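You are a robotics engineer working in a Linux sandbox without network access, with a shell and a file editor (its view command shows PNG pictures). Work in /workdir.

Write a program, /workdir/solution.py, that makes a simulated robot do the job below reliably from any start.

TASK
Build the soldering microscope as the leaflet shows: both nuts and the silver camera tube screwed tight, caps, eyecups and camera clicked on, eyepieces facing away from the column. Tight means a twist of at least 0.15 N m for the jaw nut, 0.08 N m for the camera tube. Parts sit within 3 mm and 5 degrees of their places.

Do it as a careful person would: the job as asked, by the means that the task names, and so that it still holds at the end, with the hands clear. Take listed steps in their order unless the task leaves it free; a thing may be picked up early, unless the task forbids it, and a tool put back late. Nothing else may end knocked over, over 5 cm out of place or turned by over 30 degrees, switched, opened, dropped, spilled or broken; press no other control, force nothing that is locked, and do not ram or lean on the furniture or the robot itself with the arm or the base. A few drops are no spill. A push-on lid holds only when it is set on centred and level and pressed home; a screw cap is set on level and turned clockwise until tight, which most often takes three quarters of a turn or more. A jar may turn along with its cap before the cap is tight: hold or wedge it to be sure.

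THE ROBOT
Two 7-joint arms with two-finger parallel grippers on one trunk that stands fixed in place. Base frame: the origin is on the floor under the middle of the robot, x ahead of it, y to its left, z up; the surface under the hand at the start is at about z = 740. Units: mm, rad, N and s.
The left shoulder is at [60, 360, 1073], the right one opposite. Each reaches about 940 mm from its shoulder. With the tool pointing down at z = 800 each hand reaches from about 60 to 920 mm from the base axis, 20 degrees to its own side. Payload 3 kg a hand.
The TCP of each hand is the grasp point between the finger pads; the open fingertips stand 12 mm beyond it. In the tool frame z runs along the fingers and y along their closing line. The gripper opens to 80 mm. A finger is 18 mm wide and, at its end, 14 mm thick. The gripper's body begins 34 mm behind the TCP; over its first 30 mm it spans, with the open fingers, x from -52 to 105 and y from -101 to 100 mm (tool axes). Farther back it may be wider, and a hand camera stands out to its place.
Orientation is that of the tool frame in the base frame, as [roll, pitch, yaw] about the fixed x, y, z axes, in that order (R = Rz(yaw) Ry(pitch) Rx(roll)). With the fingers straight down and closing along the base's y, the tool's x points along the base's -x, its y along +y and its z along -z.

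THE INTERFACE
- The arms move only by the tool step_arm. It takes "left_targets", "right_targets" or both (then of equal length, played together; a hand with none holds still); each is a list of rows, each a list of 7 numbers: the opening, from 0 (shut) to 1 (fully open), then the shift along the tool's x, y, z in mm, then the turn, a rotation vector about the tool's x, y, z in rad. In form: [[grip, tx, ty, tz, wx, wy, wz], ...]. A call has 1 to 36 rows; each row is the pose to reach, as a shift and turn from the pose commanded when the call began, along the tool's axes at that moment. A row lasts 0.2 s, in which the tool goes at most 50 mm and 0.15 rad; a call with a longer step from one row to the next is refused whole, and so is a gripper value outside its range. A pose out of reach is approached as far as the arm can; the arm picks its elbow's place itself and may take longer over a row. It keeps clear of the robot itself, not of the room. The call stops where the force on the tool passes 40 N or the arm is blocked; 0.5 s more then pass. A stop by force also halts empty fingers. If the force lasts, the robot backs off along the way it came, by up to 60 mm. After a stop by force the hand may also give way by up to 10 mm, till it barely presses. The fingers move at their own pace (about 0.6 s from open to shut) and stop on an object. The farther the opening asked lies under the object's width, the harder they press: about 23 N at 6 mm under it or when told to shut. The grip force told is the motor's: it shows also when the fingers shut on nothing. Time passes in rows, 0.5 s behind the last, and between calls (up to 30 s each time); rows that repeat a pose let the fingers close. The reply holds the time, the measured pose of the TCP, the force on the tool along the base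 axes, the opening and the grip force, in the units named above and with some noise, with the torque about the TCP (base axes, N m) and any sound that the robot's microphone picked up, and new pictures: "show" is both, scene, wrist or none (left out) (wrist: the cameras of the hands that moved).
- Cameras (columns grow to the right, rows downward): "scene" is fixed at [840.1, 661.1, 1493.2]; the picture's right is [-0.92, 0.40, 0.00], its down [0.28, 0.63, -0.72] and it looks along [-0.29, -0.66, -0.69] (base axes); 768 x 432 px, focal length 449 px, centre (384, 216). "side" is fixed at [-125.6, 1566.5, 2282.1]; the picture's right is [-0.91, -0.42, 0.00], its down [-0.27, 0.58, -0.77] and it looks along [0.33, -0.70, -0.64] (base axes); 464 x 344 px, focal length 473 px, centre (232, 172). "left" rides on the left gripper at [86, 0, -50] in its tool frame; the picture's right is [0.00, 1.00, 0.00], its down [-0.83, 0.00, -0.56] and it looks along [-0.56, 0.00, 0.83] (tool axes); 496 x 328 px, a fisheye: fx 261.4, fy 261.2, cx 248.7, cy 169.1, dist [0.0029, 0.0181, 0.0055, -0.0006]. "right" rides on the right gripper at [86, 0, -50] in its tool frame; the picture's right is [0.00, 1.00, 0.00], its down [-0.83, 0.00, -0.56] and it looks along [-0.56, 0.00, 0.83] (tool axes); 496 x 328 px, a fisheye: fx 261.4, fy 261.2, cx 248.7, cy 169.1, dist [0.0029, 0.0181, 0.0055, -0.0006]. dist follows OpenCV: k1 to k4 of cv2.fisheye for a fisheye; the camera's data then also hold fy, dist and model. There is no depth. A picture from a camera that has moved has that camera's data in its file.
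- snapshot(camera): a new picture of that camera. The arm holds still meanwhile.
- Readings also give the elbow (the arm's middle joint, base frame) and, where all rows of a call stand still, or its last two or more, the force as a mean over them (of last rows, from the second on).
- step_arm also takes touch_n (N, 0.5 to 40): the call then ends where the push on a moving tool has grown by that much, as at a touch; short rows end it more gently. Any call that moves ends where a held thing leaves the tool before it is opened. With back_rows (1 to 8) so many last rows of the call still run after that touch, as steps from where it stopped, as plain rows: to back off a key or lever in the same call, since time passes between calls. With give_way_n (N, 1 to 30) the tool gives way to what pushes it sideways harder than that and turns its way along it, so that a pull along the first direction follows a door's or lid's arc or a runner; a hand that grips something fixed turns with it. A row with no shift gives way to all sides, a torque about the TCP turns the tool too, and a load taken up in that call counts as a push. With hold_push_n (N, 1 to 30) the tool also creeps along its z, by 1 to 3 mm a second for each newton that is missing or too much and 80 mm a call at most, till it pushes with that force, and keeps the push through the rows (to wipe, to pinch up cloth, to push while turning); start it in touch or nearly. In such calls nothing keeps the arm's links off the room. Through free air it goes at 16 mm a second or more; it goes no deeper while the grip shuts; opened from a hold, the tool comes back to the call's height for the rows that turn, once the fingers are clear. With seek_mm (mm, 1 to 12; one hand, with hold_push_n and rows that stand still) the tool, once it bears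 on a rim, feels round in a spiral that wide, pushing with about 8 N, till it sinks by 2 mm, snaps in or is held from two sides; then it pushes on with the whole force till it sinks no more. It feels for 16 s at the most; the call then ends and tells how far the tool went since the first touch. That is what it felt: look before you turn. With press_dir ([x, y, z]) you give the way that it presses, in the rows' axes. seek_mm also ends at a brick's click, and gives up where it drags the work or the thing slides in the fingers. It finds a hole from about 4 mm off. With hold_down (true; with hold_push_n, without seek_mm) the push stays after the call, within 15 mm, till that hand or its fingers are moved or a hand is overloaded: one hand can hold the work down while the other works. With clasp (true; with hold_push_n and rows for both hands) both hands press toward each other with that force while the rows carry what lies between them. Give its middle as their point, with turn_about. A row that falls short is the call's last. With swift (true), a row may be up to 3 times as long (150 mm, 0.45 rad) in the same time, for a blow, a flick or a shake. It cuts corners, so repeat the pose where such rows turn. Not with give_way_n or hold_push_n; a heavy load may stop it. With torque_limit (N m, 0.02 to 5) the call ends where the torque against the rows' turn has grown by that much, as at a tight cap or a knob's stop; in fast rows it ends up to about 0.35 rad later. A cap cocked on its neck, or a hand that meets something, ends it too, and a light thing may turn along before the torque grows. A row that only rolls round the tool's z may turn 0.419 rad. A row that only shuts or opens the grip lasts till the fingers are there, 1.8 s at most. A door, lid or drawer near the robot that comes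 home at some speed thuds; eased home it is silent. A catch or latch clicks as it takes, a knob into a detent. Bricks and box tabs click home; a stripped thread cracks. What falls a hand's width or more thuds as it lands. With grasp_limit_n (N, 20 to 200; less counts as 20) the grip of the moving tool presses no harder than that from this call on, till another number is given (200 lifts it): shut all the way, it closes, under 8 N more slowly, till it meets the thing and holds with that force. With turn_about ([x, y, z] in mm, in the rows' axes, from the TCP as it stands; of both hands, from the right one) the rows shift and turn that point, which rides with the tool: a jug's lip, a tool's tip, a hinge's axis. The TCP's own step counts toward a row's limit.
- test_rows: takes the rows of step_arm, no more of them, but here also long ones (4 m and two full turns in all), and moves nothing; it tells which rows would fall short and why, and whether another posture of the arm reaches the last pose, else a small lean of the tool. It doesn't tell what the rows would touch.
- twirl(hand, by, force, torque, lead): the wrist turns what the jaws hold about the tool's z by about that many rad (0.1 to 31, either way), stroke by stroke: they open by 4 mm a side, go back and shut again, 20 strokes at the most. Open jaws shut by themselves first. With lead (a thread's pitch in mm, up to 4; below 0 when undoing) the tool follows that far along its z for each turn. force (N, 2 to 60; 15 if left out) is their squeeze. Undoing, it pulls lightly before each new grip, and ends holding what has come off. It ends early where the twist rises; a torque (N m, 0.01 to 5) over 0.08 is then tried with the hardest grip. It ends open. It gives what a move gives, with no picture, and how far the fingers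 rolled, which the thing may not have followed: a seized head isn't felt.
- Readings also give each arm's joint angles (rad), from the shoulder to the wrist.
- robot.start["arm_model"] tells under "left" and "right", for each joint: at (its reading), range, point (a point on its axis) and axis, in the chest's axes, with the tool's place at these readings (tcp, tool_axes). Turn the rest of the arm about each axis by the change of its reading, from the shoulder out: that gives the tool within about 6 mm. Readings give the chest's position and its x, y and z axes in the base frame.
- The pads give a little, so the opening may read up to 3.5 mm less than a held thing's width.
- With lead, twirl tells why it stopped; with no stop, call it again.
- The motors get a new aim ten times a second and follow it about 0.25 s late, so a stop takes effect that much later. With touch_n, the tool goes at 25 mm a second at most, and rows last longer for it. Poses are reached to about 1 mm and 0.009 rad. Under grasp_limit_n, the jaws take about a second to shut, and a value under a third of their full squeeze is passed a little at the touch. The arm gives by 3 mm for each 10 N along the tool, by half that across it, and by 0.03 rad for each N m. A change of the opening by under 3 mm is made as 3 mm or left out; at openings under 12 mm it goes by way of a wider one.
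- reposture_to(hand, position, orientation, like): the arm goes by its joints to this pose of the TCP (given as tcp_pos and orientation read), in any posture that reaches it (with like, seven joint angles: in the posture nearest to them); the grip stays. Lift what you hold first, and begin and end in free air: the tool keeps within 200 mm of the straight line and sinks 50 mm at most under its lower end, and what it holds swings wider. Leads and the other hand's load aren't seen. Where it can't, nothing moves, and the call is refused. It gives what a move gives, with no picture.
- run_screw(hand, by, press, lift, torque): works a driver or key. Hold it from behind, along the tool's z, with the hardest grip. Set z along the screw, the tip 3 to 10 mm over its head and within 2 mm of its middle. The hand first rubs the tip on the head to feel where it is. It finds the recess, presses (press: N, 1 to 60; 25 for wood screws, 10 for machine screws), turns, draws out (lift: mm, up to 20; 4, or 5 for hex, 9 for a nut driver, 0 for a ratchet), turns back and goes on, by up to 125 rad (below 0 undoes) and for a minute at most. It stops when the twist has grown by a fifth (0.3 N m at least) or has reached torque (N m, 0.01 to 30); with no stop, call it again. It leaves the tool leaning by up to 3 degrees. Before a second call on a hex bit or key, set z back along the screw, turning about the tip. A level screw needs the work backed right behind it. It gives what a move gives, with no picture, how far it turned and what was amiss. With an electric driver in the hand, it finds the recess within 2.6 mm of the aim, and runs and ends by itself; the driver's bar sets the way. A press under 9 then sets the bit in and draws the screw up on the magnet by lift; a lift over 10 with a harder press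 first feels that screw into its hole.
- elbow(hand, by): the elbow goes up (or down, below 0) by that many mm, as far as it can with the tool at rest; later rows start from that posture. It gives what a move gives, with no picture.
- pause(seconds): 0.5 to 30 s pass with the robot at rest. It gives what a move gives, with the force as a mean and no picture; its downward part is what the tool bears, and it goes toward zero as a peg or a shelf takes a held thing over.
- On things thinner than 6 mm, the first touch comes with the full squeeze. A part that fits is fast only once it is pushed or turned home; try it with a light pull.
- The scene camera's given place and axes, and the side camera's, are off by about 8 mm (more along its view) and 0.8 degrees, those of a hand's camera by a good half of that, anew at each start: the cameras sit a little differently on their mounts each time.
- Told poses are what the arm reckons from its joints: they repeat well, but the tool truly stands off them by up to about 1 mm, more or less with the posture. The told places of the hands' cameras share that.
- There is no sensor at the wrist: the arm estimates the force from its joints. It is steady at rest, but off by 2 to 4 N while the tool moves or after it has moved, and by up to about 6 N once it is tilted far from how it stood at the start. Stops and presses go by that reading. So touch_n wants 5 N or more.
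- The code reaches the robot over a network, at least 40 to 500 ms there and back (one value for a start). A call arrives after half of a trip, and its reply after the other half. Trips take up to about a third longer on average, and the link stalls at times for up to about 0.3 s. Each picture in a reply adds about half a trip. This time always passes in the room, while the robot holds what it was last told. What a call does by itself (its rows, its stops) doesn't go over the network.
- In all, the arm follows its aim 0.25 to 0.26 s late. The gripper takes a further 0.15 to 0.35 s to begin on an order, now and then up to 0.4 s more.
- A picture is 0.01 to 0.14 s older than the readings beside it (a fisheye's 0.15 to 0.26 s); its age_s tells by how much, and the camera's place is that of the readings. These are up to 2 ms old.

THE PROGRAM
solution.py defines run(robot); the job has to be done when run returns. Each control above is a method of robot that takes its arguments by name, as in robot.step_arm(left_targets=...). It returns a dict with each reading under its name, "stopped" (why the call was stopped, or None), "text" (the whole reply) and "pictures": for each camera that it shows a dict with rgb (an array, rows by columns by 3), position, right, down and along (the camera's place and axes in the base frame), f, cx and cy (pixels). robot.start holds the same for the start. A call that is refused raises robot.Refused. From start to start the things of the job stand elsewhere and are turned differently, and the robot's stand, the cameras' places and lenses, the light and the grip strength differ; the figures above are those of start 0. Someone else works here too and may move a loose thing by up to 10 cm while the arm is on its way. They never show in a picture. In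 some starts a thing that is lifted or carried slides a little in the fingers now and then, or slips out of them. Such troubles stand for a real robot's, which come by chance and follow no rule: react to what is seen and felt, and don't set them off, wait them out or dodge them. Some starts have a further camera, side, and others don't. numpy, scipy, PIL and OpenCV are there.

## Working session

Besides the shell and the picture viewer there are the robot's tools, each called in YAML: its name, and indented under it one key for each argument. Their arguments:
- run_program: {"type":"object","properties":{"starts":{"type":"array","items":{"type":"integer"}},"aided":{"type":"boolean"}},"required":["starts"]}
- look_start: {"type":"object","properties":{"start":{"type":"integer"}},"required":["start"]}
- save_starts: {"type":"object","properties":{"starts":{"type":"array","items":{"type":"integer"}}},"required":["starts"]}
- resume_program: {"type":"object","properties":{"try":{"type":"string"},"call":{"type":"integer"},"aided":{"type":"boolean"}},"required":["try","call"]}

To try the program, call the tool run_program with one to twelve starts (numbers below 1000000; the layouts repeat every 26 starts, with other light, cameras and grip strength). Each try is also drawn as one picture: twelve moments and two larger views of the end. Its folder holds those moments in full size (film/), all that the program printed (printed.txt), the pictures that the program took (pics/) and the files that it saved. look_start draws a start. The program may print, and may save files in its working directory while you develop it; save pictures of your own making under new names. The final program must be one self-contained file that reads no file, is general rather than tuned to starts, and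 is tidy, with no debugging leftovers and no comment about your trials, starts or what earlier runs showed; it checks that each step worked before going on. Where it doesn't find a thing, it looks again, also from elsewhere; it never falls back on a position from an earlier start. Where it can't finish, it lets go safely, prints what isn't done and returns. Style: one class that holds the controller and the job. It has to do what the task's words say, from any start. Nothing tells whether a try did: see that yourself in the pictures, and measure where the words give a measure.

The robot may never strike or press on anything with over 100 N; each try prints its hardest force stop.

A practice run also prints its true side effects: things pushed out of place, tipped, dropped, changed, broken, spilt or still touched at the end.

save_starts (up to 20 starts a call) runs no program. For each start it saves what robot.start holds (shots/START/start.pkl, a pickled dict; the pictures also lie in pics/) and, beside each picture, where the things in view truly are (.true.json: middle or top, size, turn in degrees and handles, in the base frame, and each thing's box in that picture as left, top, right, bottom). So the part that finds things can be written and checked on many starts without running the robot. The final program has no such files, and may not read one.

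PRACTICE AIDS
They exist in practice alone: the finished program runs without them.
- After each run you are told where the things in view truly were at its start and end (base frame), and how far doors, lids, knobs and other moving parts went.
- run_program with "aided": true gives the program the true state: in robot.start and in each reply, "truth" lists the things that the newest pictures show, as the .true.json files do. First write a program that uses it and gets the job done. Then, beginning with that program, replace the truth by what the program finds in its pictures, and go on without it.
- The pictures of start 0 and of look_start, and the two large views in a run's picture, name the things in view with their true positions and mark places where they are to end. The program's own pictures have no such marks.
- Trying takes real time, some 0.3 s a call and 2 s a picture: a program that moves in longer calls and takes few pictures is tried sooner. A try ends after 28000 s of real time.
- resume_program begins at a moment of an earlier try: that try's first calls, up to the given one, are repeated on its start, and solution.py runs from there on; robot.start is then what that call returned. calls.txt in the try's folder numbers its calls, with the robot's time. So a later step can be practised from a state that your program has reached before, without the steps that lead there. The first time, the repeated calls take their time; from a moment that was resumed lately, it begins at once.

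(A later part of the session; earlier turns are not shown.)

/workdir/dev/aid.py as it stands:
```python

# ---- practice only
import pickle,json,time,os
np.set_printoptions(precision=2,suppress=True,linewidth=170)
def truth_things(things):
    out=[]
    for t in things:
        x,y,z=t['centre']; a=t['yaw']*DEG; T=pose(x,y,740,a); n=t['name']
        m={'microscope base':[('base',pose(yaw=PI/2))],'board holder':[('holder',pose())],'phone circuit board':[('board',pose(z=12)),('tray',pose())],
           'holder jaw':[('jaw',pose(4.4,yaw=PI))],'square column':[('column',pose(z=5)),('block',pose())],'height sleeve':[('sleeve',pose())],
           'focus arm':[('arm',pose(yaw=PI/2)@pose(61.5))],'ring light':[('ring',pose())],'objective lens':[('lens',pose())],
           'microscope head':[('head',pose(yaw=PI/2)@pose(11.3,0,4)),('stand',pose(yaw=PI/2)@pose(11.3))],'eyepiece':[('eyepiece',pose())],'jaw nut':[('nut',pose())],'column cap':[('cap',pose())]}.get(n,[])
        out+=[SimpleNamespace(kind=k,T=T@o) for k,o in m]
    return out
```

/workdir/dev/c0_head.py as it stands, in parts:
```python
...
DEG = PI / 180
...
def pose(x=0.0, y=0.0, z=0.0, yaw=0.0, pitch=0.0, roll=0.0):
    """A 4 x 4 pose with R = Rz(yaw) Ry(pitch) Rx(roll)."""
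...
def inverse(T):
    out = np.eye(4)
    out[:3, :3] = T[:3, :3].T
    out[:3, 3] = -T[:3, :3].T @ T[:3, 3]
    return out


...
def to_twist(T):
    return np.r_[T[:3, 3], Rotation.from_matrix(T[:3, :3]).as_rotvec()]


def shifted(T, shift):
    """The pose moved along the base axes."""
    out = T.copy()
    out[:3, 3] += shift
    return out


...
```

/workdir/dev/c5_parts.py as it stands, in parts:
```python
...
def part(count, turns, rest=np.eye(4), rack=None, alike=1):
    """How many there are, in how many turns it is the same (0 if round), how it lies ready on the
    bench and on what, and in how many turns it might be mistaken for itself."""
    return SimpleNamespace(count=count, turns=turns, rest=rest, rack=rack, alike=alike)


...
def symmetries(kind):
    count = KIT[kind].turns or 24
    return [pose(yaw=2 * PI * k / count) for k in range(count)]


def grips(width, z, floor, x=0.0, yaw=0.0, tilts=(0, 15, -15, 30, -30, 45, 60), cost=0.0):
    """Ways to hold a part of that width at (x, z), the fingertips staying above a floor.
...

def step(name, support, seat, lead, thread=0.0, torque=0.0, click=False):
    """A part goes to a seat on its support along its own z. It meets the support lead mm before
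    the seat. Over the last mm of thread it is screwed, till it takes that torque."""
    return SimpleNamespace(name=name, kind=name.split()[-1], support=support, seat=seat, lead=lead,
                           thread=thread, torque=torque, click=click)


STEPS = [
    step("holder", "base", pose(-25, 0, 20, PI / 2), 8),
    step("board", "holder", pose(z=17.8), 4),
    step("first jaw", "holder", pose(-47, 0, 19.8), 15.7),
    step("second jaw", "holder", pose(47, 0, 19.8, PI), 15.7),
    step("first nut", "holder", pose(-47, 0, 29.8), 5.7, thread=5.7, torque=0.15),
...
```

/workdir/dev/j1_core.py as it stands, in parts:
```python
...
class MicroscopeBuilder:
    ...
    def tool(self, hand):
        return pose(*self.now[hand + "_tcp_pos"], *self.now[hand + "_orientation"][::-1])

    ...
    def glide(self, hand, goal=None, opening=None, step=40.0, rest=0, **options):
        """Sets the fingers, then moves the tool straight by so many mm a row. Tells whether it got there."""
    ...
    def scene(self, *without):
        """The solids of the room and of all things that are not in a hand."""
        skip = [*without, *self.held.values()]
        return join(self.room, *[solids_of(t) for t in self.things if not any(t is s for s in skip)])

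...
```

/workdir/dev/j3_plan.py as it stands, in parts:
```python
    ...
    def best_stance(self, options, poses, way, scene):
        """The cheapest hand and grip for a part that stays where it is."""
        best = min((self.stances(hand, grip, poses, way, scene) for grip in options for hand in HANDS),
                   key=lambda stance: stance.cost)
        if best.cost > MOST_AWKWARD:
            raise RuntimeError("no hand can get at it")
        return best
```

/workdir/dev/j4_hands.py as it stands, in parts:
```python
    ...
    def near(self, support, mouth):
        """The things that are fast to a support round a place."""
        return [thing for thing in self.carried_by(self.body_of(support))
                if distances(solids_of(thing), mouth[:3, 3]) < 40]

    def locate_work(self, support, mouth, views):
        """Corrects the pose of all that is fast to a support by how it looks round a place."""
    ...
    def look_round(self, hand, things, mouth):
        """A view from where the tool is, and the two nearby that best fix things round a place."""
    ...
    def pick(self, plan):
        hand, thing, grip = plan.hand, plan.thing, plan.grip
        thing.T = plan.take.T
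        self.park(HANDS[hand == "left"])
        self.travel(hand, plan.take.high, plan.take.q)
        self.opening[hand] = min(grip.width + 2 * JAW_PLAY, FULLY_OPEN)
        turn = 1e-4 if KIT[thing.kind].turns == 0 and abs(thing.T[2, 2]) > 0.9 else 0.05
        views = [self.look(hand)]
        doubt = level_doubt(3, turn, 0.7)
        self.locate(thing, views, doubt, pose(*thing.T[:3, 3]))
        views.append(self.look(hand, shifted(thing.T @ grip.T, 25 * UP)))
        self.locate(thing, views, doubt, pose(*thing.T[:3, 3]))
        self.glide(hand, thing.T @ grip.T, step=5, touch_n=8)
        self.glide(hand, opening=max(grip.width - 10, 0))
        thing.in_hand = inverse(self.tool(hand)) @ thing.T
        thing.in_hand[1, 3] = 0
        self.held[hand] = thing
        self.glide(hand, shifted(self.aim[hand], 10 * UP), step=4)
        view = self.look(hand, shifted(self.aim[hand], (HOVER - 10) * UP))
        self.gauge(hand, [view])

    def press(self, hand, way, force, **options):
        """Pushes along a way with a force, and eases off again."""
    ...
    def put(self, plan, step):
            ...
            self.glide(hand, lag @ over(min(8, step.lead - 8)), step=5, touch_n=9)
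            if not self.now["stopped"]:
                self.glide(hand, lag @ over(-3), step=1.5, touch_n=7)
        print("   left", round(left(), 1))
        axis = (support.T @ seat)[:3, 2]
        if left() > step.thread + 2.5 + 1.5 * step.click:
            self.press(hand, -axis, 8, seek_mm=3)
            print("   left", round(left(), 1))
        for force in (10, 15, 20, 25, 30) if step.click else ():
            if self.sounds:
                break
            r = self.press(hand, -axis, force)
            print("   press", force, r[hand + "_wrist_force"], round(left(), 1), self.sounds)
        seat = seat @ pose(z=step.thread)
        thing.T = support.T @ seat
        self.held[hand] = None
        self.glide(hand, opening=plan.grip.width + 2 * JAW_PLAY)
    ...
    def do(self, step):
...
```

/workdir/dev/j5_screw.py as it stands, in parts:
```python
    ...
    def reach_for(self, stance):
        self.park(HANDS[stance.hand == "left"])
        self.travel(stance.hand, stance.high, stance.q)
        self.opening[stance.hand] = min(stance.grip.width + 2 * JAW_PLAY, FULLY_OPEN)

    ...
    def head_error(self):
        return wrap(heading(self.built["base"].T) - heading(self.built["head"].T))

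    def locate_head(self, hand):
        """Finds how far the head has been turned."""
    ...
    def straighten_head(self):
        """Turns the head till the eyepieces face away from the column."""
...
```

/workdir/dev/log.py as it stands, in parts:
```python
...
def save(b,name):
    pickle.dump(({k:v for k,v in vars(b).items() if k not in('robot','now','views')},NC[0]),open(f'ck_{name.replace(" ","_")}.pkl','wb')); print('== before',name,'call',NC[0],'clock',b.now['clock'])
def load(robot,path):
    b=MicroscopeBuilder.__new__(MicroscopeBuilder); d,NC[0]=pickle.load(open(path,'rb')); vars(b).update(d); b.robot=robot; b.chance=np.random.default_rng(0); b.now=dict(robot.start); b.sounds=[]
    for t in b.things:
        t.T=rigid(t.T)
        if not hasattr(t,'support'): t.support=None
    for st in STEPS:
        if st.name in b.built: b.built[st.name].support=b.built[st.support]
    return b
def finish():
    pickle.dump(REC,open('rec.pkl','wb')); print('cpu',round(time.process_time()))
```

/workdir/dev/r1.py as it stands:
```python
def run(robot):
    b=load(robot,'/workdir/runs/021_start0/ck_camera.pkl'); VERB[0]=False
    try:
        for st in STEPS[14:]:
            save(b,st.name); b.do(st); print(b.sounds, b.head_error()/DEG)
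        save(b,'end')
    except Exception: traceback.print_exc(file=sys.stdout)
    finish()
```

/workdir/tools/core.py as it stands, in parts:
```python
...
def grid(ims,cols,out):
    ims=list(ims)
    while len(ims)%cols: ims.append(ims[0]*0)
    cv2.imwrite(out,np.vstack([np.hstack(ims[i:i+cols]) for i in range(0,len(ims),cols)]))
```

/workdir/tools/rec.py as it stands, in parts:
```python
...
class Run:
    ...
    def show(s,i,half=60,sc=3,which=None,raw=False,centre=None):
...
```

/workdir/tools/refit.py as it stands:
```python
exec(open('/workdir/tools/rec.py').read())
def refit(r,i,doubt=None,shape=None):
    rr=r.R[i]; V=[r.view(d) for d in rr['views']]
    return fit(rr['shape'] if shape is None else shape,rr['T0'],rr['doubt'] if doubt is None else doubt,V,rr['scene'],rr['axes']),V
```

View /tmp/o.png

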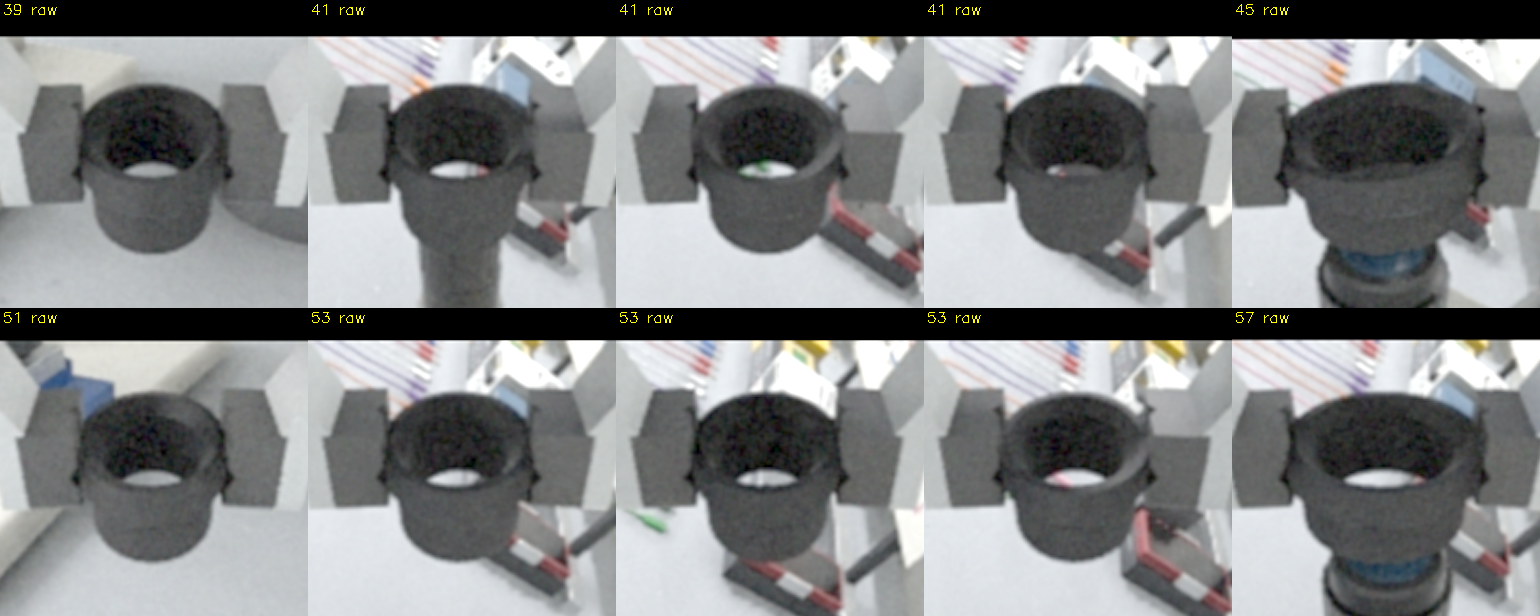

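```bash
cd /workdir
python - <<'E'
p='/workdir/dev/j4_hands.py'; s=open(p).read()
s=s.replace("self.glide(hand, opening=max(grip.width - 10, 0))","self.glide(hand, opening=grip.width - (3.9 if thing.kind == 'cup' else 10))")
s=s.replace("if step.click else ():","if step.click and step.name != 'second cup' else ():")
open(p,'w').write(s)
p='/workdir/dev/j5_screw.py'; s=open(p).read()
s+='''
    def push_home(self, step):
        """Presses a part with the fingertips till it clicks."""
        thing, support = self.built[step.name], self.built[step.support]
        axis = thing.T[:3, 2]
        stance = self.best_stance(PUSHES[step.kind], [thing.T @ turn for turn in symmetries(step.kind)],
                                  50 * axis, self.scene(thing))
        hand, spot = stance.hand, inverse(thing.T) @ stance.T
        self.reach_for(stance)
        self.locate_work(support, thing.T, self.look_round(hand, self.near(support, thing.T), thing.T))
        self.glide(hand, thing.T @ spot @ pose(z=6) @ stance.grip.T, step=15)
        self.sounds = []
        self.glide(hand, thing.T @ spot @ pose(z=-4) @ stance.grip.T, step=1.5, touch_n=7)
        for force in (10, 15, 20, 25, 30):
            r = self.press(hand, -axis, force)
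            print("   push", force, r[hand + "_wrist_force"], to_twist(inverse(thing.T @ spot) @ self.tool(hand) @ inverse(stance.grip.T))[:3], self.sounds)
            if self.sounds:
                break
        self.glide(hand, shifted(self.aim[hand], 45 * axis), step=15)
        return hand
'''
open(p,'w').write(s)
p='/workdir/dev/c5_parts.py'; s=open(p).read()
s=s.replace('''

def step(name''','''
# Ways to set the fingertips on top of a part.
PUSHES = {kind: grips(width, 0, top, tilts=(0, 15, -15, 30))
          for kind, width, top in (("cap", -8, 16), ("camera", 2, 37.5), ("cup", 12, 16.6))}


def step(name''')
open(p,'w').write(s)
s='''def run(robot):
    b=load(robot,'/workdir/runs/022_start0/ck_first_cup.pkl'); VERB[0]=False
    try:
        for st in STEPS[17:]:
            save(b,st.name); b.do(st); print(b.sounds, b.head_error()/DEG)
            if not b.sounds: h=b.push_home(st); b.locate_head(h); print(b.head_error()/DEG)
        save(b,'end')
        b.straighten_head()
    except Exception: traceback.print_exc(file=sys.stdout)
    finish()
'''
open('/workdir/dev/r1.py','w').write(s)
E
tools/build.sh dev/aid.py dev/log.py dev/r1.py
```

```text
1741 solution.py
```

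resume_program:
  try: "022_start0"
  call: 579

```text
start 0: the program ran to its end; ended at 1560 s after 107 calls; force stops 0; side effects: none; picture: runs/023_start0/film.png
truly, at the start (base frame, mm): microscope base middle [581.0, -29.0, 775.0], turned -87.0 degrees; board holder middle [540.0, 263.0, 758.0], turned 55.0 degrees; phone circuit board middle [411.0, 151.0, 754.0], turned -99.0 degrees; holder jaw middle [541.0, 398.0, 745.0], turned 149.0 degrees; holder jaw middle [562.0, 145.0, 745.0], turned -2.0 degrees; square column middle [672.0, 153.0, 845.0], turned -84.0 degrees; height sleeve middle [376.0, -44.0, 775.0], turned -113.0 degrees; focus arm middle [817.0, 225.0, 769.0], turned 118.0 degrees; ring light middle [663.0, -347.0, 758.0], turned -34.0 degrees; objective lens middle [523.0, -427.0, 754.0], turned -87.0 degrees; microscope head middle [659.0, -211.0, 806.0], turned -75.0 degrees; eyepiece middle [780.0, 29.0, 763.0], turned -21.0 degrees; eyepiece middle [407.0, -263.0, 763.0], turned -179.0 degrees; jaw nut middle [565.0, -313.0, 747.0], turned 55.0 degrees; jaw nut middle [456.0, -268.0, 747.0], turned -110.0 degrees; column cap middle [493.0, 129.0, 748.0], turned 97.0 degrees
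truly, at the end (base frame, mm): microscope base middle [581.0, -29.0, 775.0], turned -87.0 degrees; board holder middle [556.0, -30.0, 778.0], turned -87.0 degrees; phone circuit board middle [556.0, -30.0, 780.0], turned -87.0 degrees; holder jaw middle [558.0, -73.0, 785.0], turned -88.0 degrees; holder jaw middle [554.0, 13.0, 785.0], turned 94.0 degrees; square column middle [665.0, -25.0, 860.0], turned -87.0 degrees; height sleeve middle [666.0, -25.0, 845.0], turned -168.0 degrees; focus arm middle [602.0, -28.0, 908.0], turned -87.0 degrees; ring light middle [556.0, -30.0, 886.0], turned 132.0 degrees; objective lens middle [556.0, -30.0, 901.0], turned -16.0 degrees; microscope head middle [545.0, -31.0, 956.0], turned -83.0 degrees; eyepiece middle [501.0, -5.0, 1012.0], turned -86.0 degrees; eyepiece middle [508.0, -66.0, 1012.0], turned 172.0 degrees; jaw nut middle [553.0, 17.0, 801.0], turned -173.0 degrees; jaw nut middle [558.0, -77.0, 798.0], turned -19.0 degrees; column cap middle [664.0, -24.0, 956.0], turned -177.0 degrees
== before first cup call 579 clock 1342.6
first cup right 0 [ 0.  0. 15.] 0.4 0.1
   left -2.3
   press 10 [-0.8, -0.1, -0.2] -18.7 []
   press 15 [-8.6, -3.0, 9.8] -25.6 []
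   press 20 [-10.7, -5.0, 15.1] -26.1 []
   press 25 [-13.0, -7.4, 19.6] -26.7 []
   press 30 [-16.8, -9.8, 24.9] -26.9 []
   off [0. 0. 0. 0. 0. 0.]
[] -5.010005182189132
   push 10 [-7.3, -2.0, 5.9] [  0.18  -0.3  -10.84] []
   push 15 [-8.8, -2.9, 8.7] [ -0.01  -0.42 -11.11] []
   push 20 [-12.8, -4.2, 14.5] [  0.    -0.52 -11.3 ] []
   push 25 [-13.9, -6.0, 16.5] [  0.16  -0.5  -11.32] []
   push 30 [-17.3, -7.9, 21.9] [  0.47  -0.43 -11.28] []
-7.125844026320966
== before second cup call 636 clock 1455.6
second cup right 15 [ 0.  0. 17.] 0.5 0.1
   left -2.9
   off [0. 0. 0. 0. 0. 0.]
[] -7.156086677784987
   push 10 [-5.5, -1.3, 6.3] [  0.02   0.15 -10.18] []
   push 15 [-8.9, -2.8, 10.4] [ -0.     0.6  -10.52] []
   push 20 [-13.1, -1.7, 15.4] [  0.48   0.71 -10.84] []
   push 25 [-15.5, -1.8, 18.0] [  1.07   1.5  -11.13] []
   push 30 [-19.1, -0.2, 22.6] [  1.27   1.99 -11.38] []
Traceback (most recent call last):
  File "solution.py", line 1737, in run
    if not b.sounds: h=b.push_home(st); b.locate_head(h); print(b.head_error()/DEG)
                                        ~~~~~~~~~~~~~^^^
  File "solution.py", line 1611, in locate_head
    raise RuntimeError("the head is not seen")
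RuntimeError: the head is not seen
cpu 39
```

```bash
cd /workdir; grep -vE "genexpr" runs/023_start0/trace.txt | sed -n 4,32p | cut -c1-130; cat > /tmp/a.py <<'E'
exec(open('/workdir/tools/refit.py').read())
r=Run('023')
g=[i for i,x in enumerate(r.R) if x['who']=='gauge'][1::2]
ims=[]
for i in g: ims+=r.show(i,half=70,sc=2.,raw=True,which=[0])[:1]
ims=[(255*(im/255.)**0.6).astype(np.uint8) for im in ims]
grid(ims,3,'/tmp/o.png')
E
python /tmp/a.py
```

```text
  [0] locate cup sup 0.53 seen 103 move [-0.32  0.56  0.37  0.   -0.    0.  ] err [0.44 0.37 0.47]
  #583 step_ r ['show'] p=[ 543.4 -207.3  780.3] F=[ 0.9 -0.8 -0.1] Tz=0.01 w=46.2 t=1360.3 
  [1] locate cup sup 0.49 seen 249 move [-0.18 -0.1   0.05  0.   -0.    0.  ] err [0.33 0.29 0.32]
  #584 step_ r ['touch_n'] p=[ 543.8 -206.6  754.7] F=[ 2.2 -1.   0.6] Tz=0.02 w=46.2 t=1362.4 
  #585 step_ r [] p=[ 543.8 -206.7  755.2] F=[ 1.9 -1.1 -0.3] Tz=-0.01 w=30.6 t=1364.0 
  #586 step_ r [] p=[ 543.2 -207.   765.3] F=[ 0.4  0.1 -1.5] Tz=-0.05 w=30.9 t=1366.0 
  #587 step_ r ['show'] p=[ 543.4 -206.8  825.2] F=[ 0.4 -0.4 -1.1] Tz=-0.07 w=31.5 t=1367.6 
  [2] gauge cup sup 0.05 seen 143 move [-0.02  0.22 -0.07 -0.01 -0.17  0.  ] err [0.19 0.28 0.18]
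  [3] gauge cup sup 0.09 seen 151 move [-0.7   0.09 -1.86 -0.02 -1.58 -0.  ] err [0.86 0.26 0.6 ]
  #588 repos r [] p=[ 608.4 -215.2  970.6] F=[-1.2 -0.3 -1.4] Tz=0.01 w=31.5 t=1370.4 
  #589 repos r [] p=[ 450.6  -63.4 1170.3] F=[-0.1 -0.7 -2.1] Tz=0.04 w=31.5 t=1372.6 
  #590 repos r [] p=[ 450.7  -62.7 1082.4] F=[-0.1 -1.2 -0.2] Tz=0.08 w=31.5 t=1373.9 
  #591 step_ r ['show'] p=[ 450.3  -63.  1082.4] F=[-0.3 -1.7 -0.5] Tz=0.11 w=31.5 t=1375.3 
  #592 step_ r ['show'] p=[ 492.1   -0.5 1114.3] F=[-0.4 -1.5 -0.6] Tz=0.01 w=31.5 t=1377.7 
  #593 step_ r ['show'] p=[ 403.2   -6.2 1048.9] F=[-0.5 -0.7 -1. ] Tz=0.06 w=31.5 t=1379.7 
  #594 step_ r [] p=[ 450.5  -62.6 1082.1] F=[-0.7 -0.2 -0.7] Tz=-0.04 w=31.5 t=1381.3 
  [4] gauge cup sup 0.11 seen 417 move [-0.04 -0.22 -0.05 -0.    0.28 -0.  ] err [0.18 0.22 0.17]
  [5] gauge cup sup 0.13 seen 415 move [-3.77  0.04 -4.67 -0.08 -3.52 -0.01] err [0.55 0.22 0.39]
  [6] locate_work head+eyepiece sup 0.36 seen 740 move [-0.47 -0.41  0.24  0.58  0.12 -0.23] err [0.29 0.3  0.31]
  [7] locate eyepiece sup 0.60 seen 227 move [-0.   -0.02 -0.01 -0.02 -0.   -0.  ] err [0.24 0.23 0.23]
  #595 step_ r ['show'] p=[ 472.6  -63.  1051.7] F=[-1.9 -0.2 -0.7] Tz=0.01 w=31.5 t=1383.4 
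  [8] gauge cup sup 0.12 seen 125 move [ 0.04  0.01  0.07 -0.02  0.27  0.  ] err [0.19 0.26 0.18]
  [9] gauge cup sup 0.14 seen 120 move [-1.32 -0.07  0.26 -0.01  3.73  0.  ] err [0.83 0.27 0.63]
  #596 step_ r [] p=[ 478.6  -62.8 1044.7] F=[-2.   0.  -0.6] Tz=-0.04 w=31.5 t=1385.3 
  #597 step_ r ['touch_n'] p=[ 485.1  -62.3 1036. ] F=[-0.7 -1.7 -0.1] Tz=0.13 w=31.5 t=1387.7 
  #598 step_ r ['touch_n'] p=[ 485.   -62.3 1036. ] F=[-0.7 -1.6 -0.2] Tz=0.12 w=31.5 t=1388.7 
  #599 step_ r ['touch_n'] p=[ 485.3  -62.5 1034.7] F=[-1.1 -2.4 -0.6] Tz=0.13 w=31.5 t=1390.1 
  #600 step_ r ['hold_push_n', 'press_dir'] p=[ 494.7  -62.  1021.2] F=[-0.8 -0.1 -0.2] Tz=-0.03 w=31.5 t=1391.9 
  #601 step_ r [] p=[ 494.7  -61.9 1021.3] F=[-0.8  0.  -0.2] Tz=-0.04 w=31.5 t=1393.1 
```

View /tmp/o.png

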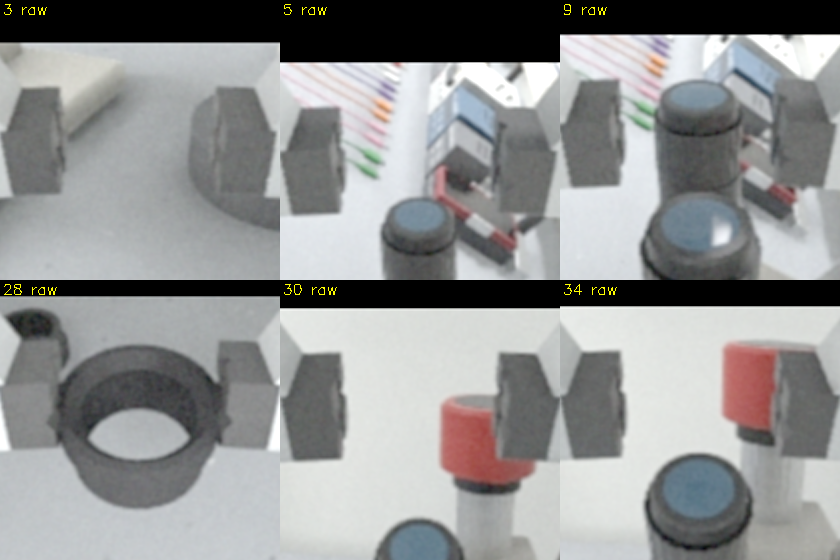

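```bash
cd /workdir; ls; ls dev tools; wc -l dev/*.py
```

```text
__pycache__
dev
pics
runs
shots
solution.py
start0
tools
view
dev:
aid.py
ba2.pkl
c0_head.py
c1_kin.py
c2_solid.py
c3_view.py
c4_hand.py
c5_parts.py
c6_fit.py
c7_search.py
c8_plan.py
dims.py
e1.py
e2.py
e3.py
e4.py
e5.py
j1_core.py
j2_see.py
j3_plan.py
j4_hands.py
j5_screw.py
lib0.py
log.py
r1.py

tools:
ba.py
build.sh
core.py
crops.py
dimfit.py
geo.py
mock.py
mont.py
rec.py
refit.py
sv.py
up.py
    14 dev/aid.py
    95 dev/c0_head.py
    81 dev/c1_kin.py
   163 dev/c2_solid.py
   130 dev/c3_view.py
    51 dev/c4_hand.py
   183 dev/c5_parts.py
   127 dev/c6_fit.py
   111 dev/c7_search.py
    66 dev/c8_plan.py
    52 dev/dims.py
    15 dev/e1.py
    41 dev/e2.py
    58 dev/e3.py
    39 dev/e4.py
    22 dev/e5.py
   187 dev/j1_core.py
   103 dev/j2_see.py
    50 dev/j3_plan.py
   183 dev/j4_hands.py
   143 dev/j5_screw.py
    41 dev/lib0.py
    44 dev/log.py
    10 dev/r1.py
  2009 total
```

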